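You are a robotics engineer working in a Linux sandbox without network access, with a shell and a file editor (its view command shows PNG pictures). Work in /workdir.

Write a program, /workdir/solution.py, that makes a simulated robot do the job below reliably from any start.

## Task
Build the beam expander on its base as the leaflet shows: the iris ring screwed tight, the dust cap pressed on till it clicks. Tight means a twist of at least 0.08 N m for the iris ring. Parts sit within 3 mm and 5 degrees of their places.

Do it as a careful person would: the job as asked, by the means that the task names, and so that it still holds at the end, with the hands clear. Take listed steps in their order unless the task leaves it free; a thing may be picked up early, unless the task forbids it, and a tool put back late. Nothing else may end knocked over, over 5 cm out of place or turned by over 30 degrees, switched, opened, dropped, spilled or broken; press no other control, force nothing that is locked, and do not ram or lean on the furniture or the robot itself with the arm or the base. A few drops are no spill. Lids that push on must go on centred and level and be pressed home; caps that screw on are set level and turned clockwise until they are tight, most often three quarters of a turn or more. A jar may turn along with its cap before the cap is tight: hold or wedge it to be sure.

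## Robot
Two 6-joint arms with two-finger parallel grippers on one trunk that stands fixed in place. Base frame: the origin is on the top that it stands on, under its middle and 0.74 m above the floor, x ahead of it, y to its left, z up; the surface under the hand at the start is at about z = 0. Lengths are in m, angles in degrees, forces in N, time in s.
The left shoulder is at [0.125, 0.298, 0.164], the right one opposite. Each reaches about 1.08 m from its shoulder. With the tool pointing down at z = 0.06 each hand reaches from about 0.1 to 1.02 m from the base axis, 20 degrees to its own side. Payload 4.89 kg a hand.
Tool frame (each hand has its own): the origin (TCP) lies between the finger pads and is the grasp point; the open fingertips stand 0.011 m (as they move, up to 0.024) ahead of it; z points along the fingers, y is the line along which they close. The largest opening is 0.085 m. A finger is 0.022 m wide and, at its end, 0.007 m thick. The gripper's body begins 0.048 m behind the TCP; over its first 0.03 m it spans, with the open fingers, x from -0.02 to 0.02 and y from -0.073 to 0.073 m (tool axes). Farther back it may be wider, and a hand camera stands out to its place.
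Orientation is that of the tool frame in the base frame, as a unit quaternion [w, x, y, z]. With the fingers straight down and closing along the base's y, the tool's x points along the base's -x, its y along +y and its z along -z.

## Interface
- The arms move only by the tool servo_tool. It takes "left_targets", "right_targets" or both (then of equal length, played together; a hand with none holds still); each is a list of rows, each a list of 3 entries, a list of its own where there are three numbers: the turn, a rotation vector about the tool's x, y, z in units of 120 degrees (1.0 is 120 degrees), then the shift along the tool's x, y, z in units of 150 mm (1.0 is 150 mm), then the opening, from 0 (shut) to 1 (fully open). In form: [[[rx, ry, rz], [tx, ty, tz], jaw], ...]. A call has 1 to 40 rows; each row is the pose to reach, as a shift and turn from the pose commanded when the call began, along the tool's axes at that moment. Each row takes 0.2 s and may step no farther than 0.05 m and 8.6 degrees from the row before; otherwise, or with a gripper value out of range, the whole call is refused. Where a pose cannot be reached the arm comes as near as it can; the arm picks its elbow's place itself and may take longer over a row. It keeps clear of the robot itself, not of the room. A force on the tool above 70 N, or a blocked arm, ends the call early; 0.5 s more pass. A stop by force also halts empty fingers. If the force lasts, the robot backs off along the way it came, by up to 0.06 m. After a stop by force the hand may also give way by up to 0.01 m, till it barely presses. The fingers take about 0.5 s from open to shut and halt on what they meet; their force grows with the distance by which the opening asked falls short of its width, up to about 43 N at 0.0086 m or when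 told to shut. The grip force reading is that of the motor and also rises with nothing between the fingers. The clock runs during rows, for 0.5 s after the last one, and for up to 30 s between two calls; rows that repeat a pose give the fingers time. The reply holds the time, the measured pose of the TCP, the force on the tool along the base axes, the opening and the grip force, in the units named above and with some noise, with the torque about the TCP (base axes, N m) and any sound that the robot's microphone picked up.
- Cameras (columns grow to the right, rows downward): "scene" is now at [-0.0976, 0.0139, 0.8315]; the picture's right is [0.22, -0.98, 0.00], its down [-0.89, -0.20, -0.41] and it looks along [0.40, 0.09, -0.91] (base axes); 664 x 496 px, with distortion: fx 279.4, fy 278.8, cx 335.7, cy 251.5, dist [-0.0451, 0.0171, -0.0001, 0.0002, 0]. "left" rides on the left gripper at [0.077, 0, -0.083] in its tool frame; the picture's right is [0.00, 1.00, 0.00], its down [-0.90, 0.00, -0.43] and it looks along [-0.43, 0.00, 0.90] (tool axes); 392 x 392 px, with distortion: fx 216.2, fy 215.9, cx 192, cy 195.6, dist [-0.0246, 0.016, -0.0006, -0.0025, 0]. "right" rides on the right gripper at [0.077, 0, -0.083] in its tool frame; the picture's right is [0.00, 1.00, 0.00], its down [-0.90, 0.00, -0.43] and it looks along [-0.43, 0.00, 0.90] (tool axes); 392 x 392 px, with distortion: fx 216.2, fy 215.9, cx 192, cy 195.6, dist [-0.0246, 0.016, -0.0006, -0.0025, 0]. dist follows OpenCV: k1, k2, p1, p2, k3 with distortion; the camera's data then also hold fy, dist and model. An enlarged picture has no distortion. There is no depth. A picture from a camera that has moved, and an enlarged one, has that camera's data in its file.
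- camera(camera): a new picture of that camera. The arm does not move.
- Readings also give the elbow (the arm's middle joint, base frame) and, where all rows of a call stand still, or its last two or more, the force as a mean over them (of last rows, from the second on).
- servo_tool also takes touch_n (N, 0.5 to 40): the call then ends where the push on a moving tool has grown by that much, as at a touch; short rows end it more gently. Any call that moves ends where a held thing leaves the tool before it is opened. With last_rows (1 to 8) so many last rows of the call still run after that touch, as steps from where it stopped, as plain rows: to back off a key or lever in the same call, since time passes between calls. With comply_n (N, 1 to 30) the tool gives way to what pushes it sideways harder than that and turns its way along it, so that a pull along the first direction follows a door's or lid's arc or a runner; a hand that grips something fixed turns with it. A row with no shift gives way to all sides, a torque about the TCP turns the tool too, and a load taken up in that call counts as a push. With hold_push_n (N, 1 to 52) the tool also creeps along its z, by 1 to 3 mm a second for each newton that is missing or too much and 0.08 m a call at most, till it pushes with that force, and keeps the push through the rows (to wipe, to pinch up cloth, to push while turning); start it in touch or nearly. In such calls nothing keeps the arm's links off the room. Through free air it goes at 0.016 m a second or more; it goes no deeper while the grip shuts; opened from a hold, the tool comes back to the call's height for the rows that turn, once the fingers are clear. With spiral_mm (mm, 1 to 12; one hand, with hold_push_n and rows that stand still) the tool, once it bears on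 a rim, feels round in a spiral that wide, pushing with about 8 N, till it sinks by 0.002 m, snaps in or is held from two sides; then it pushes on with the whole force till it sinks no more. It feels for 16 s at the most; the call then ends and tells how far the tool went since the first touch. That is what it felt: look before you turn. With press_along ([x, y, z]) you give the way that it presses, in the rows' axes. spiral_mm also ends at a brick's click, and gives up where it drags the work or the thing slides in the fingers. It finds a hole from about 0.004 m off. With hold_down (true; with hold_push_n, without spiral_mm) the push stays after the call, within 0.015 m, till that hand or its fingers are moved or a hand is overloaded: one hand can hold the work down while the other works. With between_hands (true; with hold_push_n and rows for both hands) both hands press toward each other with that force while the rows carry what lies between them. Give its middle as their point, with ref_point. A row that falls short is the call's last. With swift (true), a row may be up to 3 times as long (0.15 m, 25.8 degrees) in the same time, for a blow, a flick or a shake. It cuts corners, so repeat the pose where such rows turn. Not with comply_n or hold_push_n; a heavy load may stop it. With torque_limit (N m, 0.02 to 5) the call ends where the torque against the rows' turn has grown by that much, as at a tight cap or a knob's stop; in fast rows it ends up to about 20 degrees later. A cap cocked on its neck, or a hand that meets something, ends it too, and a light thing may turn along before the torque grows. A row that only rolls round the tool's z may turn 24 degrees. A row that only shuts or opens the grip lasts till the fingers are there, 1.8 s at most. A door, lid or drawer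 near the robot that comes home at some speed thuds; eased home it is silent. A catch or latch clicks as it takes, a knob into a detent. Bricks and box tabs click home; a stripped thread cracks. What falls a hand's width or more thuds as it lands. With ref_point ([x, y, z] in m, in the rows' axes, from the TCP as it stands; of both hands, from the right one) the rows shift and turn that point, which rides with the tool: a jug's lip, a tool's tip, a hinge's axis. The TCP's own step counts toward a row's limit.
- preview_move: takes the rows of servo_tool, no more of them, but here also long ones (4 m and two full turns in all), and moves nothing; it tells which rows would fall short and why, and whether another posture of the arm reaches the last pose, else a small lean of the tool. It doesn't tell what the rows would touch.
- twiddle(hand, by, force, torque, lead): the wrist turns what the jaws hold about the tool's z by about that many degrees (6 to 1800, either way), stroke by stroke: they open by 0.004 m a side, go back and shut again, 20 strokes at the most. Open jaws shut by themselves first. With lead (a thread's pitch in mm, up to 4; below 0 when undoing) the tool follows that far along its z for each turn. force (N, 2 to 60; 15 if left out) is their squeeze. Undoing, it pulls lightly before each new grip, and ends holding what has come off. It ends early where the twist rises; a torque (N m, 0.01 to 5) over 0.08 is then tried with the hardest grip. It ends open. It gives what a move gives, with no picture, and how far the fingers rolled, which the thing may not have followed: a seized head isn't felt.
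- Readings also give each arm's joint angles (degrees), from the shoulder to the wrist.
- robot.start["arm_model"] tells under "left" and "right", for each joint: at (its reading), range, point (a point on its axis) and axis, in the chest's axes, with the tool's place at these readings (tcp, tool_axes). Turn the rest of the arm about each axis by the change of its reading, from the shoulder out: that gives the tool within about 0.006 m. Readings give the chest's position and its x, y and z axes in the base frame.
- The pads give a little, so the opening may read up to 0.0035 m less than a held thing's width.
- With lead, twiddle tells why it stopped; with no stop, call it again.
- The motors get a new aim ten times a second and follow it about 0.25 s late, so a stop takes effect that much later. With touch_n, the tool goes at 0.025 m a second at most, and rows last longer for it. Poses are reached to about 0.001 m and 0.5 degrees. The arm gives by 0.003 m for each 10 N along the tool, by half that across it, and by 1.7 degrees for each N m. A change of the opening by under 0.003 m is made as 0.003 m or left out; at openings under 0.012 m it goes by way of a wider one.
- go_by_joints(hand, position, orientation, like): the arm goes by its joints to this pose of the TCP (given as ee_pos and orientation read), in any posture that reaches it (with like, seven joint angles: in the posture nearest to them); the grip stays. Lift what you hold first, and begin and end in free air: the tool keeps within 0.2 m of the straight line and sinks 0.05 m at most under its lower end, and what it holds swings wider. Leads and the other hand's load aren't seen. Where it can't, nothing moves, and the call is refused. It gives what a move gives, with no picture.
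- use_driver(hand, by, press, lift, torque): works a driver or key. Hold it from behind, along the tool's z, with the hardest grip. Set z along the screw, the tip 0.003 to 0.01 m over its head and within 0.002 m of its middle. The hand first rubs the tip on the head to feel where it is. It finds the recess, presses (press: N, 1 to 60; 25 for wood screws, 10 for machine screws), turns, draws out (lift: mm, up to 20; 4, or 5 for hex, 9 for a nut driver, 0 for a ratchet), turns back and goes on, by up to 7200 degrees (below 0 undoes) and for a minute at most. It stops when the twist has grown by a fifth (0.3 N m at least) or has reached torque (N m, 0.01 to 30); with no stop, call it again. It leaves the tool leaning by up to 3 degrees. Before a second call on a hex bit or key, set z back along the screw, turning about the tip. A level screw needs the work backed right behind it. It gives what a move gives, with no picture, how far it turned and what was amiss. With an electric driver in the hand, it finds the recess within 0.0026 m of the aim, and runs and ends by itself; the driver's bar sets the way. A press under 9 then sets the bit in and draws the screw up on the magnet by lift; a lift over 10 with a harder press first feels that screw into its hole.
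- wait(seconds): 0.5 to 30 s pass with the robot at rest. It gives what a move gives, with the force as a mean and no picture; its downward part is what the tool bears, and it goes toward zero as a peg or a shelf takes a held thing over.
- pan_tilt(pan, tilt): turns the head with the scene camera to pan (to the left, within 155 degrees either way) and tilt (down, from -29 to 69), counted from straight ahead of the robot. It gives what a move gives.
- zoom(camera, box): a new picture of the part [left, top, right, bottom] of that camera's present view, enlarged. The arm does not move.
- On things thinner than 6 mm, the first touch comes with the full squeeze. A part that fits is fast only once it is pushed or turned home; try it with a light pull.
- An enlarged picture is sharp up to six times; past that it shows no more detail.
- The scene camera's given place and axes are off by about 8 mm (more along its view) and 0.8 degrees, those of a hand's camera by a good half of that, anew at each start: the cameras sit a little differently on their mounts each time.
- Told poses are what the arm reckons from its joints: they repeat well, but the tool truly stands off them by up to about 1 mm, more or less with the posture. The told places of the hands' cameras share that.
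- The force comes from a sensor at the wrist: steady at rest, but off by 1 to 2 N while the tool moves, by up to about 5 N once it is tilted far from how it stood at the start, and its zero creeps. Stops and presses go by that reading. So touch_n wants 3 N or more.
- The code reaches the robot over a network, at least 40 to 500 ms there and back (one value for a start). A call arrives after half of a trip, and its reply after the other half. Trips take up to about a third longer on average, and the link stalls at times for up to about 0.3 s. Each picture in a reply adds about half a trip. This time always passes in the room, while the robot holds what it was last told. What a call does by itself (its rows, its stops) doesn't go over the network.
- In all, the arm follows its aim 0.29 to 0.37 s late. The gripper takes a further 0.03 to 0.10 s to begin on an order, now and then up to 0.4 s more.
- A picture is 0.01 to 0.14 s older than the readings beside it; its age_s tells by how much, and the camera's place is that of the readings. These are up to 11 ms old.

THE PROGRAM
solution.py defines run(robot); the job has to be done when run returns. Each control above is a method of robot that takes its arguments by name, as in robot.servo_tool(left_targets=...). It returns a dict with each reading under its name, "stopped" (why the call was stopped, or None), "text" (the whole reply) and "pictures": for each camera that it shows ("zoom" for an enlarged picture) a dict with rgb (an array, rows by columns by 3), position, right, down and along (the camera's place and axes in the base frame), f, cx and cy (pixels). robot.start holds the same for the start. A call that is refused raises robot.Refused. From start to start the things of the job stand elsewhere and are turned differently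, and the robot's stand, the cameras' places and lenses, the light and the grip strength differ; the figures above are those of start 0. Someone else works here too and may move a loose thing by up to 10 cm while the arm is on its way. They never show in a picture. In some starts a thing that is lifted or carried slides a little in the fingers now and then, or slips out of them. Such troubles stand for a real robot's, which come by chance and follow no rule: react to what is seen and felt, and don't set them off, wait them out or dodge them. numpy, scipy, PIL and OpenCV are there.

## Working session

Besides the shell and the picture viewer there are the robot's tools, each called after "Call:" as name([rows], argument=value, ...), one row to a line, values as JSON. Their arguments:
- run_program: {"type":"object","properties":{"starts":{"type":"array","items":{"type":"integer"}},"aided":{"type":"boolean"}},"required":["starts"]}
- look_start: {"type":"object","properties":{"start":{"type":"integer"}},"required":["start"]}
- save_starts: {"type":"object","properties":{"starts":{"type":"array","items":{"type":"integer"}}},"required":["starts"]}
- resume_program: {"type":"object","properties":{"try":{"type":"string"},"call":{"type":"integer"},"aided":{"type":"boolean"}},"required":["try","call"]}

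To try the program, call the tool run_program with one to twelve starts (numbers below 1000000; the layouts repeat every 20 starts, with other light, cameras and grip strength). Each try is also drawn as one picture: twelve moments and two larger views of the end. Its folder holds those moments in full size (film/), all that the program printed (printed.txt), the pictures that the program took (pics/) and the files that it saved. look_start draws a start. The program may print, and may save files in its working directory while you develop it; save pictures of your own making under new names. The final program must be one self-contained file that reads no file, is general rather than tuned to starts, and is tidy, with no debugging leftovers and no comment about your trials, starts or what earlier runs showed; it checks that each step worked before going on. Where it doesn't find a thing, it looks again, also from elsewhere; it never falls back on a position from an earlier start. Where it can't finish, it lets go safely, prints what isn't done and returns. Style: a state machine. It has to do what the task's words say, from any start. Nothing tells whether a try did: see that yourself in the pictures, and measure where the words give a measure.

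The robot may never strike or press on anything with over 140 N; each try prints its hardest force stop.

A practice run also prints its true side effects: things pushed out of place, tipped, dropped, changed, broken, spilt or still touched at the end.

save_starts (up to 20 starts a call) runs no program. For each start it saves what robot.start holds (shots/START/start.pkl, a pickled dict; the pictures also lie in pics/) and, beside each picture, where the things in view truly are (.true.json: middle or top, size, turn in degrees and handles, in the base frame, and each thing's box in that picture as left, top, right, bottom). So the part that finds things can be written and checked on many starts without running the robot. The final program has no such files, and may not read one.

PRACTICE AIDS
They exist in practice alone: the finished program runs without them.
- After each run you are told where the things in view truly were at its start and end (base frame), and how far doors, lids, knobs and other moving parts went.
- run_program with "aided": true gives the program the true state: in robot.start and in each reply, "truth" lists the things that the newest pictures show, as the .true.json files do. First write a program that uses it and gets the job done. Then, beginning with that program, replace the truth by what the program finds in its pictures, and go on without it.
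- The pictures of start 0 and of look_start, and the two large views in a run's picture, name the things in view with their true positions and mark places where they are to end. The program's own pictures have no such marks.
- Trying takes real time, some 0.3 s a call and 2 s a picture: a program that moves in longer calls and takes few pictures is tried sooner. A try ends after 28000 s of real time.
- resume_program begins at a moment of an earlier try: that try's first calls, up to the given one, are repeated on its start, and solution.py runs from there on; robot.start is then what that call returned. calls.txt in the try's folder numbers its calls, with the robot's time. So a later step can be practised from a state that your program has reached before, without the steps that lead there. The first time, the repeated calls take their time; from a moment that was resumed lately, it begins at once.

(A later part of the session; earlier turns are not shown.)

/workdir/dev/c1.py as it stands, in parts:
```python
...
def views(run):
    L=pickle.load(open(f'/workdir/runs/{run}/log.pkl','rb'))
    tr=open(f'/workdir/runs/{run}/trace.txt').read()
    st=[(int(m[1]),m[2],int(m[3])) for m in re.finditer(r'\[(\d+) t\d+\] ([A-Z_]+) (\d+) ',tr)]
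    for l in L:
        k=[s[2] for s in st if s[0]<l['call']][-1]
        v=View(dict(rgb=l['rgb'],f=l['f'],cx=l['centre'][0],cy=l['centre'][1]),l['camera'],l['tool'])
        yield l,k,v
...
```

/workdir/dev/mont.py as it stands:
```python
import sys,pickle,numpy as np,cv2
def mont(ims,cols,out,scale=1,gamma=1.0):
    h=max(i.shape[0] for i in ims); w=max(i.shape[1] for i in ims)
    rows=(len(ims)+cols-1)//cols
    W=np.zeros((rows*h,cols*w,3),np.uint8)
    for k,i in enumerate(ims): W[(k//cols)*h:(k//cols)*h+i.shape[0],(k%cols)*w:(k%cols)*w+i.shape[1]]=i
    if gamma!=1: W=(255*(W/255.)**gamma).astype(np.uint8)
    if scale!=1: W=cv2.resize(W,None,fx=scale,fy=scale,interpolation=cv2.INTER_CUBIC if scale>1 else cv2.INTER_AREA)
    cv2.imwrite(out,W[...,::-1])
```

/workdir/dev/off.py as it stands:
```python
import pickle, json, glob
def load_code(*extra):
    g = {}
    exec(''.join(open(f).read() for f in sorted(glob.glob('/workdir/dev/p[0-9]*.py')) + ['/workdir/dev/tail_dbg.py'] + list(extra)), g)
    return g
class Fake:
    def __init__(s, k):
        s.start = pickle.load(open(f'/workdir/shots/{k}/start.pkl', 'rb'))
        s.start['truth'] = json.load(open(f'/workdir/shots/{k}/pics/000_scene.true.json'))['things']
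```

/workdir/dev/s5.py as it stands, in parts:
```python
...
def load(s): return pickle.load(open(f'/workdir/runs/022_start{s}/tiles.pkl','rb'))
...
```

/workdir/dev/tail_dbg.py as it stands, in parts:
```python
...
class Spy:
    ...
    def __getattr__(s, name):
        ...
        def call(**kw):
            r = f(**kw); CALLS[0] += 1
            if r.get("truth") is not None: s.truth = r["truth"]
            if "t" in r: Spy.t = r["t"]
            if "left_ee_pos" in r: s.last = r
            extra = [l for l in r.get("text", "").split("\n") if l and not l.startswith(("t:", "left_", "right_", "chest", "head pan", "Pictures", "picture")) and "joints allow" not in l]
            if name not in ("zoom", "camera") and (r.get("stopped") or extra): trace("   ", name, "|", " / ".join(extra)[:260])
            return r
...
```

```bash
cd /workdir/runs; F='servo_tool \| stopped in row [0-9]+ \((left|right) hand\): the force|PLAN|tower moved|  feel|load moved'; echo == 24; grep -vE "$F" 033_start24/trace.txt | grep -vE "CARRY|INSERT|CHECK|PICK|PUT_DOWN" | cut -c1-210; cd ../dev;  python3 c1.py 033_start3 | grep gold
```

```text
== 24
[0 t0] SURVEY 0 green lens cell right
[21 t22]     loose [('cage', 262, 105, 66, 0), ('cage', 266, 138, 66, 0), ('cage', 269, 172, 66, 0), ('cage', 273, 206, 66, 0), ('blue', 293, -190, 6, 0), ('iris', 113, -95, 11, 0), ('green', 187, -369, 7, 0), 
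[21 t22] CALIBRATE 0 green lens cell right
[67 t157]     move right [ 186.41 -358.55    7.  ] pitch 0 yaw -15 tilt 35 35 RELAY cpu 0.5
[68 t165]     servo_tool | stops so far: 1 / stopped in row 29 (right hand): the arm was blocked (arm near the robot's body); the commanded pose is now the measured one
[68 t165]   TROUBLE Trouble("the right arm was stopped: stopped in row 29 (right hand): the arm was blocked (arm near the robot's body); the commanded pose is now the measured one") at [ 205.2 -337.1  184.8]
[68 t165] RECOVER 0 green lens cell right
[69 t167]     servo_tool | stops so far: 1
[70 t169]     servo_tool | stops so far: 1
[70 t169] SURVEY 0 green lens cell right
[71 t179]     servo_tool | stops so far: 1
[72 t182]     servo_tool | stops so far: 1
[73 t183]     pan_tilt | stops so far: 1
[89 t183]     loose [('cage', 262, 115, 66, 0), ('cage', 265, 149, 66, 0), ('cage', 269, 182, 66, 0), ('cage', 272, 216, 66, 0), ('blue', 292, -180, 6, 0), ('iris', 112, -85, 11, 0), ('green', 186, -359, 7, 0),
[89 t183]     move right [ 186.41 -358.55    7.  ] pitch 0 yaw 15 tilt 35 35 RELAY cpu 0.5
[90 t209]     servo_tool | stops so far: 1
[91 t211]     servo_tool | stops so far: 1
[92 t216]     servo_tool | stops so far: 1
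[94 t218]     servo_tool | stops so far: 1
[95 t219]     servo_tool | stops so far: 1
[97 t222]     servo_tool | stops so far: 1
[98 t224]     servo_tool | stops so far: 1
[99 t226]     servo_tool | stops so far: 1
[100 t229]     servo_tool | stops so far: 1
[102 t231]     servo_tool | stops so far: 1
[103 t235]     servo_tool | stops so far: 1 / stopped in row 15 (right hand): the force on the tool changed by as much as was asked; the commanded pose now lies on the row's line, as far along as the tool got
[104 t236]     servo_tool | stops so far: 1
[105 t239]     servo_tool | stops so far: 1
[105 t239]     move right [ 390. -240.    7.] pitch 0 yaw 5 tilt 0 0 seat cpu 1.0
[106 t245]     servo_tool | stops so far: 1
[108 t248]     servo_tool | stops so far: 1
[109 t249]     servo_tool | stops so far: 1
[111 t251]     servo_tool | stops so far: 1
[112 t253]     servo_tool | stops so far: 1
[113 t255]     servo_tool | stops so far: 1 / stopped in row 5 (right hand): the held thing left the tool; the commanded pose is now the measured one
[113 t255]   TROUBLE Dropped('the green lens cell slipped out of the fingers') at [ 389.5 -240.7   73. ]
[113 t255] RECOVER 0 green lens cell right
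[114 t256]     servo_tool | stops so far: 1
[115 t260]     servo_tool | stops so far: 1
[115 t260] INSPECT 0 green lens cell right
[116 t264]     servo_tool | stops so far: 1
[117 t264] SURVEY 0 green lens cell right
[118 t273]     servo_tool | stops so far: 1
[119 t276]     servo_tool | stops so far: 1
[120 t278]     pan_tilt | stops so far: 1
[136 t278]     loose [('cage', 262, 115, 66, 0), ('cage', 265, 149, 66, 0), ('cage', 269, 182, 66, 0), ('cage', 272, 216, 66, 0), ('blue', 292, -180, 6, 0), ('iris', 112, -85, 11, 0), ('green', 395, -239, 7, 0)
[136 t278]     move right [ 395.34 -238.86    7.  ] pitch 0 yaw 15 tilt 0 0 seat cpu 1.0
[137 t304]     servo_tool | stops so far: 1
[138 t306]     servo_tool | stops so far: 1
[139 t310]     servo_tool | stops so far: 1
[141 t312]     servo_tool | stops so far: 1
[142 t314]     servo_tool | stops so far: 1
[144 t316]     servo_tool | stops so far: 1
[145 t318]     servo_tool | stops so far: 1
[146 t320]     servo_tool | stops so far: 1
[147 t323]     servo_tool | stops so far: 1
[150 t326]     servo_tool | stops so far: 1
[151 t328]     servo_tool | stops so far: 1
[152 t331]     servo_tool | stops so far: 1 / stopped in row 9 (right hand): the force on the tool changed by as much as was asked; the commanded pose now lies on the row's line, as far along as the tool got
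[154 t333]     servo_tool | stops so far: 1
[157 t336]     servo_tool | stops so far: 1 / stopped in row 9 (right hand): the force on the tool changed by as much as was asked; the commanded pose now lies on the row's line, as far along as the tool got
[159 t338]     servo_tool | stops so far: 1
[162 t342]     servo_tool | stops so far: 1 / stopped in row 13 (right hand): the force on the tool changed by as much as was asked; the commanded pose now lies on the row's line, as far along as the tool got
[163 t344]     servo_tool | stops so far: 1
[164 t346]     servo_tool | stops so far: 1
[165 t347]     servo_tool | stops so far: 1
[166 t347]     move right [100.54 180.9    7.5 ] pitch 0 yaw 75 tilt 0 0 seat cpu 1.8
[167 t354]     servo_tool | stops so far: 1
[169 t356]     servo_tool | stops so far: 1
[170 t358]     servo_tool | stops so far: 1
[172 t360]     servo_tool | stops so far: 1
[173 t362]     servo_tool | stops so far: 1
[174 t364]     servo_tool | stops so far: 1
[175 t368]     servo_tool | stops so far: 1
[178 t370]     servo_tool | stops so far: 1
[179 t373]     servo_tool | stops so far: 1
[180 t377]     servo_tool | stops so far: 1 / stopped in row 17 (right hand): the force on the tool changed by as much as was asked; the commanded pose now lies on the row's line, as far along as the tool got
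[181 t378]     servo_tool | stops so far: 1
[182 t380]     servo_tool | stops so far: 1
[183 t381]     servo_tool | stops so far: 1
[184 t381]     move right [272.47 216.17  66.5 ] pitch 0 yaw 69 tilt 0 0 seat cpu 4.7
[185 t391]     servo_tool | stops so far: 1
[187 t393]     servo_tool | stops so far: 1
[188 t395]     servo_tool | stops so far: 1
[190 t397]     servo_tool | stops so far: 1
[191 t398]     servo_tool | stops so far: 1
[192 t400]     servo_tool | stops so far: 1
[193 t404]     servo_tool | stops so far: 1
[197 t407]     servo_tool | stops so far: 1
[198 t409]     servo_tool | stops so far: 1
[199 t416]     servo_tool | stops so far: 1 / stopped in row 32 (right hand): the force on the tool changed by as much as was asked; the commanded pose now lies on the row's line, as far along as the tool got
[200 t418]     servo_tool | stops so far: 1
[201 t420]     servo_tool | stops so far: 1
[202 t422]     servo_tool | stops so far: 1
[203 t422]     move right [268.91 182.36  66.5 ] pitch 0 yaw 69 tilt 0 0 seat cpu 3.4
[204 t429]     servo_tool | stops so far: 1
[206 t431]     servo_tool | stops so far: 1
[207 t433]     servo_tool | stops so far: 1
[209 t435]     servo_tool | stops so far: 1
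[210 t436]     servo_tool | stops so far: 1
[211 t438]     servo_tool | stops so far: 1
[212 t443]     servo_tool | stops so far: 1
[216 t446]     servo_tool | stops so far: 1
[217 t447]     servo_tool | stops so far: 1
[218 t456]     servo_tool | stops so far: 1
[219 t460]     servo_tool | stops so far: 1 / stopped in row 12 (right hand): the force on the tool changed by as much as was asked; the commanded pose now lies on the row's line, as far along as the tool got
[220 t461]     servo_tool | stops so far: 1
[221 t465]     servo_tool | stops so far: 1
[222 t467]     servo_tool | stops so far: 1
[223 t467]     move right [265.35 148.54  66.5 ] pitch 0 yaw 69 tilt 0 0 seat cpu 2.1
[224 t472]     servo_tool | stops so far: 1
[226 t474]     servo_tool | stops so far: 1
[227 t476]     servo_tool | stops so far: 1
[229 t478]     servo_tool | stops so far: 1
[230 t479]     servo_tool | stops so far: 1
[231 t482]     servo_tool | stops so far: 1
[232 t486]     servo_tool | stops so far: 1
[236 t490]     servo_tool | stops so far: 1
[237 t492]     servo_tool | stops so far: 1
[238 t501]     servo_tool | stops so far: 1
[239 t504]     servo_tool | stops so far: 1 / stopped in row 12 (right hand): the force on the tool changed by as much as was asked; the commanded pose now lies on the row's line, as far along as the tool got
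[240 t506]     servo_tool | stops so far: 1
[241 t510]     servo_tool | stops so far: 1
[242 t512]     servo_tool | stops so far: 1
[243 t512]     move right [261.79 114.73  66.5 ] pitch 0 yaw 54 tilt 0 0 seat cpu 1.2
[244 t517]     servo_tool | stops so far: 1
[246 t520]     servo_tool | stops so far: 1
[247 t522]     servo_tool | stops so far: 1
[249 t524]     servo_tool | stops so far: 1
[250 t526]     servo_tool | stops so far: 1
[251 t528]     servo_tool | stops so far: 1
[252 t533]     servo_tool | stops so far: 1
[256 t536]     servo_tool | stops so far: 1
[257 t538]     servo_tool | stops so far: 1
[258 t548]     servo_tool | stops so far: 1
[259 t551]     servo_tool | stops so far: 1 / stopped in row 12 (right hand): the force on the tool changed by as much as was asked; the commanded pose now lies on the row's line, as far along as the tool got
[260 t553]     servo_tool | stops so far: 1
[261 t557]     servo_tool | stops so far: 1
[262 t558]     servo_tool | stops so far: 1
[263 t558]     move right [164.47  58.39   6.35] pitch 0 yaw 63 tilt 43 43 seat cpu 0.2
[264 t564]     servo_tool | stops so far: 1
[266 t566]     servo_tool | stops so far: 1
[267 t568]     servo_tool | stops so far: 1
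[269 t570]     servo_tool | stops so far: 1
[270 t572]     servo_tool | stops so far: 1
[271 t575]     servo_tool | stops so far: 1
[272 t581]     servo_tool | stops so far: 1
[275 t584]     servo_tool | stops so far: 1
[276 t588]     servo_tool | stops so far: 1
[277 t597]     servo_tool | stops so far: 1
[278 t599]     servo_tool | stops so far: 1 / stopped in row 5 (right hand): the force on the tool changed by as much as was asked; the commanded pose now lies on the row's line, as far along as the tool got
[279 t601]     servo_tool | stops so far: 1
[280 t604]     servo_tool | stops so far: 1
[281 t607]     servo_tool | stops so far: 1
[282 t607]     move left [ 143.19 -212.43    7.  ] pitch 0 yaw -75 tilt 0 0 seat cpu 0.7
[283 t618]     servo_tool | stops so far: 1
[284 t623]     servo_tool | stops so far: 1
[285 t630]     servo_tool | stops so far: 1
[286 t632]     servo_tool | stops so far: 1
[287 t638]     servo_tool | stops so far: 1
[289 t640]     servo_tool | stops so far: 1
[290 t642]     servo_tool | stops so far: 1
[292 t644]     servo_tool | stops so far: 1
[293 t646]     servo_tool | stops so far: 1
[294 t648]     servo_tool | stops so far: 1
[295 t653]     servo_tool | stops so far: 1
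[298 t656]     servo_tool | stops so far: 1
[299 t659]     servo_tool | stops so far: 1
[299 t659] LET_IN 7 gold waveplate cell left
[300 t664]     servo_tool | stops so far: 1
[301 t666]     servo_tool | stops so far: 1
[302 t669]     servo_tool | stops so far: 1
[303 t671]     servo_tool | stops so far: 1
[304 t671]     move left [ 226.78 -185.74   15.  ] pitch 0 yaw -44 tilt 0 0 seat cpu 0.8
[305 t676]     servo_tool | stops so far: 1
[307 t678]     servo_tool | stops so far: 1
[308 t680]     servo_tool | stops so far: 1
[310 t682]     servo_tool | stops so far: 1
[311 t684]     servo_tool | stops so far: 1
[312 t686]     servo_tool | stops so far: 1
[313 t691]     servo_tool | stops so far: 1
[316 t694]     servo_tool | stops so far: 1
[317 t696]     servo_tool | stops so far: 1
[318 t704]     servo_tool | stops so far: 1 / stopped in row 34 (left hand): the force on the tool changed by as much as was asked; the commanded pose now lies on the row's line, as far along as the tool got
[319 t706]     servo_tool | stops so far: 1
[320 t709]     servo_tool | stops so far: 1
[321 t711]     servo_tool | stops so far: 1
[322 t711]     move left [ 292.35 -179.63    6.35] pitch 0 yaw -86 tilt 0 0 seat cpu 0.2
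[323 t715]     servo_tool | stops so far: 1
[325 t718]     servo_tool | stops so far: 1
[326 t719]     servo_tool | stops so far: 1
[328 t722]     servo_tool | stops so far: 1
[329 t724]     servo_tool | stops so far: 1
[330 t726]     servo_tool | stops so far: 1
[331 t730]     servo_tool | stops so far: 1
[334 t733]     servo_tool | stops so far: 1
[335 t736]     servo_tool | stops so far: 1
[336 t743]     servo_tool | stops so far: 1 / stopped in row 29 (left hand): the force on the tool changed by as much as was asked; the commanded pose now lies on the row's line, as far along as the tool got
[337 t745]     servo_tool | stops so far: 1
[338 t748]     servo_tool | stops so far: 1
[339 t750]     servo_tool | stops so far: 1
[340 t750]     move left [335.43 106.01   7.  ] pitch 0 yaw -30 tilt 0 0 seat cpu 1.0
[341 t756]     servo_tool | stops so far: 1
[343 t794]     servo_tool | stops so far: 1
[344 t826]     servo_tool | stops so far: 1
[346 t828]     servo_tool | stops so far: 1
[347 t830]     servo_tool | stops so far: 1
[348 t832]     servo_tool | stops so far: 1
[349 t837]     servo_tool | stops so far: 1
[352 t840]     servo_tool | stops so far: 1
[353 t843]     servo_tool | stops so far: 1
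[354 t848]     servo_tool | stops so far: 1 / stopped in row 20 (left hand): the force on the tool changed by as much as was asked; the commanded pose now lies on the row's line, as far along as the tool got
[355 t850]     servo_tool | stops so far: 1
[356 t852]     servo_tool | stops so far: 1
[357 t854]     servo_tool | stops so far: 1
[358 t854]     move left [59.2  96.16  7.5 ] pitch 0 yaw 15 tilt 20 20 RELAY cpu 1.0
[359 t862]     servo_tool | stops so far: 1
[361 t864]     servo_tool | stops so far: 1
[362 t866]     servo_tool | stops so far: 1
[364 t868]     servo_tool | stops so far: 1
[365 t870]     servo_tool | stops so far: 1
[366 t872]     servo_tool | stops so far: 1
[367 t881]     servo_tool | stops so far: 1
[369 t883]     servo_tool | stops so far: 1
[370 t887]     servo_tool | stops so far: 1 / stopped in row 14 (left hand): the force on the tool changed by as much as was asked; the commanded pose now lies on the row's line, as far along as the tool got
[371 t888]     servo_tool | stops so far: 1
[372 t891]     servo_tool | stops so far: 1
[372 t891]     move left [ 330.  -165.     7.5] pitch 0 yaw -55 tilt 0 0 seat cpu 1.0
[373 t896]     servo_tool | stops so far: 1
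[375 t899]     servo_tool | stops so far: 1
[376 t901]     servo_tool | stops so far: 1
[378 t903]     servo_tool | stops so far: 1
[379 t905]     servo_tool | stops so far: 1
[380 t907]     servo_tool | stops so far: 1
[381 t911]     servo_tool | stops so far: 1
[384 t914]     servo_tool | stops so far: 1
[385 t916]     servo_tool | stops so far: 1
[386 t922]     servo_tool | stops so far: 1 / stopped in row 22 (left hand): the force on the tool changed by as much as was asked; the commanded pose now lies on the row's line, as far along as the tool got
[387 t924]     servo_tool | stops so far: 1
[388 t926]     servo_tool | stops so far: 1
[389 t928]     servo_tool | stops so far: 1
[390 t928]     move left [313.26 300.23   9.85] pitch 0 yaw 48 tilt 0 0 seat cpu 0.2
[391 t935]     servo_tool | stops so far: 1
[393 t938]     servo_tool | stops so far: 1
[394 t940]     servo_tool | stops so far: 1
[396 t942]     servo_tool | stops so far: 1
[397 t944]     servo_tool | stops so far: 1
[398 t946]     servo_tool | stops so far: 1
[399 t953]     servo_tool | stops so far: 1
[402 t956]     servo_tool | stops so far: 1
[403 t959]     servo_tool | stops so far: 1
[404 t964]     servo_tool | stops so far: 1 / stopped in row 21 (left hand): the force on the tool changed by as much as was asked; the commanded pose now lies on the row's line, as far along as the tool got
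[405 t966]     servo_tool | stops so far: 1
[406 t967]     servo_tool | stops so far: 1
[407 t969]     servo_tool | stops so far: 1
[408 t969]     move left [112.4  -84.52  10.5 ] pitch 0 yaw -105 tilt 0 0 seat cpu 1.1
[409 t975]     servo_tool | stops so far: 1
[411 t978]     servo_tool | stops so far: 1
[412 t980]     servo_tool | stops so far: 1
[414 t982]     servo_tool | stops so far: 1
[415 t984]     servo_tool | stops so far: 1
[416 t986]     servo_tool | stops so far: 1
[417 t991]     servo_tool | stops so far: 1
[420 t994]     servo_tool | stops so far: 1
[421 t997]     servo_tool | stops so far: 1
[422 t1001]     servo_tool | stops so far: 1 / stopped in row 13 (left hand): the force on the tool changed by as much as was asked; the commanded pose now lies on the row's line, as far along as the tool got
[423 t1001] SCREW 13 iris ring left
[424 t1066]     twiddle | stops so far: 1 / fingers rolled: 1050.0 / strokes: 7
[425 t1090]     twiddle | stops so far: 1 / fingers rolled: 40.0 / strokes: 2 / stopped: the twist at the wrist rose to the torque asked for
[426 t1092]     servo_tool | stops so far: 1
[426 t1092] SQUARE 13 iris ring left
[427 t1095]     servo_tool | stops so far: 1
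[428 t1098]     servo_tool | stops so far: 1
[429 t1100]     servo_tool | stops so far: 1
[430 t1102]     servo_tool | stops so far: 1
[431 t1105]     servo_tool | stops so far: 1
[432 t1107]     servo_tool | stops so far: 1
[433 t1107]     move left [  84.13 -143.95    6.5 ] pitch 0 yaw -45 tilt 0 0 seat cpu 1.1
[434 t1114]     servo_tool | stops so far: 1
[436 t1116]     servo_tool | stops so far: 1
[437 t1118]     servo_tool | stops so far: 1
[439 t1120]     servo_tool | stops so far: 1
[440 t1122]     servo_tool | stops so far: 1
[441 t1125]     servo_tool | stops so far: 1
[442 t1128]     servo_tool | heard: thud / stops so far: 1 / stopped in row 13 (left hand): the held thing left the tool; the commanded pose is now the measured one
[442 t1128]   TROUBLE Dropped('the dust cap slipped out of the fingers') at [ 185.9 -101.3  210.3]
[442 t1128] RECOVER 14 dust cap left
[443 t1130]     servo_tool | stops so far: 1
[444 t1133]     servo_tool | stops so far: 1
[444 t1133] INSPECT 14 dust cap left
[445 t1136]     servo_tool | stops so far: 1
[446 t1136] SURVEY 14 dust cap left
[447 t1146]     servo_tool | stops so far: 1
[448 t1148]     servo_tool | stops so far: 1
[449 t1150]     pan_tilt | stops so far: 1
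[465 t1150]     loose [('dust', 144, -118, 6, 0)] base [294.1  -24.51   0.05] missing []
[465 t1150]     move right [ 143.85 -117.58    6.5 ] pitch 0 yaw 45 tilt 0 0 seat cpu 1.1
[466 t1176]     servo_tool | stops so far: 1
[467 t1178]     servo_tool | stops so far: 1
[468 t1182]     servo_tool | stops so far: 1
[470 t1185]     servo_tool | stops so far: 1
[471 t1187]     servo_tool | stops so far: 1
[473 t1189]     servo_tool | stops so far: 1
[474 t1191]     servo_tool | stops so far: 1
[475 t1193]     servo_tool | stops so far: 1
[476 t1198]     servo_tool | stops so far: 1
[479 t1201]     servo_tool | stops so far: 1
[480 t1204]     servo_tool | stops so far: 1
[481 t1208]     servo_tool | stops so far: 1 / stopped in row 15 (right hand): the force on the tool changed by as much as was asked; the commanded pose now lies on the row's line, as far along as the tool got
[482 t1210]     servo_tool | stops so far: 1
[483 t1211]     servo_tool | stops so far: 1
[483 t1211] PRESS 14 dust cap right
[484 t1213]     servo_tool | stops so far: 1
[485 t1215]     servo_tool | stops so far: 1
[486 t1219]     servo_tool | stops so far: 1 / stopped in row 16 (right hand): the force on the tool changed by as much as was asked; the commanded pose now lies on the row's line, as far along as the tool got
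[487 t1222]     servo_tool | heard: snap / stops so far: 1
[488 t1224]     servo_tool | stops so far: 1
[489 t1226]     servo_tool | stops so far: 1
[490 t1226] FINISH 15  right
[491 t1236]     servo_tool | stops so far: 1
[492 t1240]     servo_tool | stops so far: 1
_start3 7 gold wavep s0 0.53 s1 0.81 [-0.19  0.27  0.17] [-0.16  0.19  4.08] lean 0.5 | absent 0.00 0.00
_start3 7 gold wavep s0 0.86 s1 0.83 [-0.81 -1.21 -0.44] [-0.91 -1.3   3.3 ] lean 3.4 | absent 0.00 0.00
_start3 7 gold wavep s0 0.85 s1 0.86 [-0.83 -1.22 -0.47] [-0.92 -1.3   3.2 ] lean 3.7 | absent 0.00 0.00
```

```bash
cd /workdir/dev; python3 - <<'E'
s=open('tail_dbg.py').read()
s=s.replace('''"chest", "head pan", "Pictures", "picture"))''','''"chest", "head pan", "Pictures", "picture", "stops so far", "hardest press"))''')
s=s.replace('''if name not in ("zoom", "camera") and (r.get("stopped") or extra)''','''extra = [l for l in extra if "changed by as much as was asked" not in l]
            if name not in ("zoom", "camera") and extra''')
open('tail_dbg.py','w').write(s)
E
for r in 032_start18 032_start20 032_start21 032_start22 033_start3 033_start24 033_start26 033_start27 033_start28; do echo -n "$r: "; awk '/CARRY [2-5] cage/{f=1;next} /CHECK/{if(f)printf "| "; f=0} f&&/load moved/&&!g{sub(/.*load moved /,"");sub(/ mid.*/,""); printf "%s",$0; g=1} /feel True/&&f{n++; printf "*"} /PLAN/{g=0}' ../runs/$r/trace.txt | sed -e 's/  */ /g' -e 's/\] \[[^]]*\]/]/g'; echo; done
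cat > c4.py <<'E'
from c1 import *
from mont import mont
ims=[]
def pic(run,call):
    lines=open(f'/workdir/runs/{run}/calls.txt').read().split('\n'); n=sum(1 for l in lines if l and int(l.split()[0])<=call and l.split()[-1] in('zoom','camera'))
    fs=sorted(f for f in glob.glob(f'/workdir/runs/{run}/pics/*.png') if f.endswith('zoom.png')); return fs
for run in ['033_start25','033_start29']:
    fs=[f for f in pic(run,0) if json.load(open(f[:-4]+'.json'))['position'][2]<.8]
    ims+=[cv2.imread(f)[...,::-1] for f in fs[-8:-3]]
V=[v for l,k,v in views('033_start3') if k==4 and l['state'] in('carry','insert')]
ims+=[v.rgb for v in V[:5]]
mont(ims,5,'/workdir/pics/a.jpg',1,.75)
E
python3 c4.py
```

```text
032_start18: [-0.21 -0.02 0.12]*| [-0.01 -0. -0.02]*| [-0.01 -0.02 0.17]*| [-3.62 -0.19 -0.31]**| 
032_start20: [ 0.4 -0.02 0.16]**| [-0.01 -0.01 -0.08]*| [-0.01 -0.02 0.01]*| [ 0.89 0. -0.72]**| 
032_start21: [-0.32 -0.01 0.14]*| [-0.21 0.01 0.02]*| [-0.33 -0.02 0.27]*| [-0.41 0.03 0.09]*| 
032_start22: [-0.12 0.02 0.12]*| [ 0.29 0.02 -0.43]*| [-0.11 0.01 0.17]*| [ 0.19 -0.04 -0.12]*| 
033_start3: [-0.41 -0.06 0.35]*| [-0.23 -0.07 -0.31]*| [-2.61 -0.02 -1.68]***| [ 0.01 -0.08 0.08]*| 
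033_start24: [0.09 0.12 0.04]*| [0.38 0.12 0.2 ]*| [-0.01 0.12 -0.1 ]*| [-0.11 0.13 0.03]*| 
033_start26: [ 0.08 -0.06 0.14]*| [ 0.58 -0.03 -0.13]*| [ 0.28 -0.04 -0.12]*| [ 0.19 -0.03 -0. ]*| 
033_start27: [0.3 0.04 0.06]*| [ 0.2 0.03 -0.3 ]*| [0.4 0.03 0.03]*| [ 0.1 0.03 -0.16]*| 
033_start28: [ 0.1 -0.27 0.09]*| [-0.07 -0.25 0.42]*| [-0.08 -0.25 0.05]*| [-0.11 -0.26 -0.22]*| 
```

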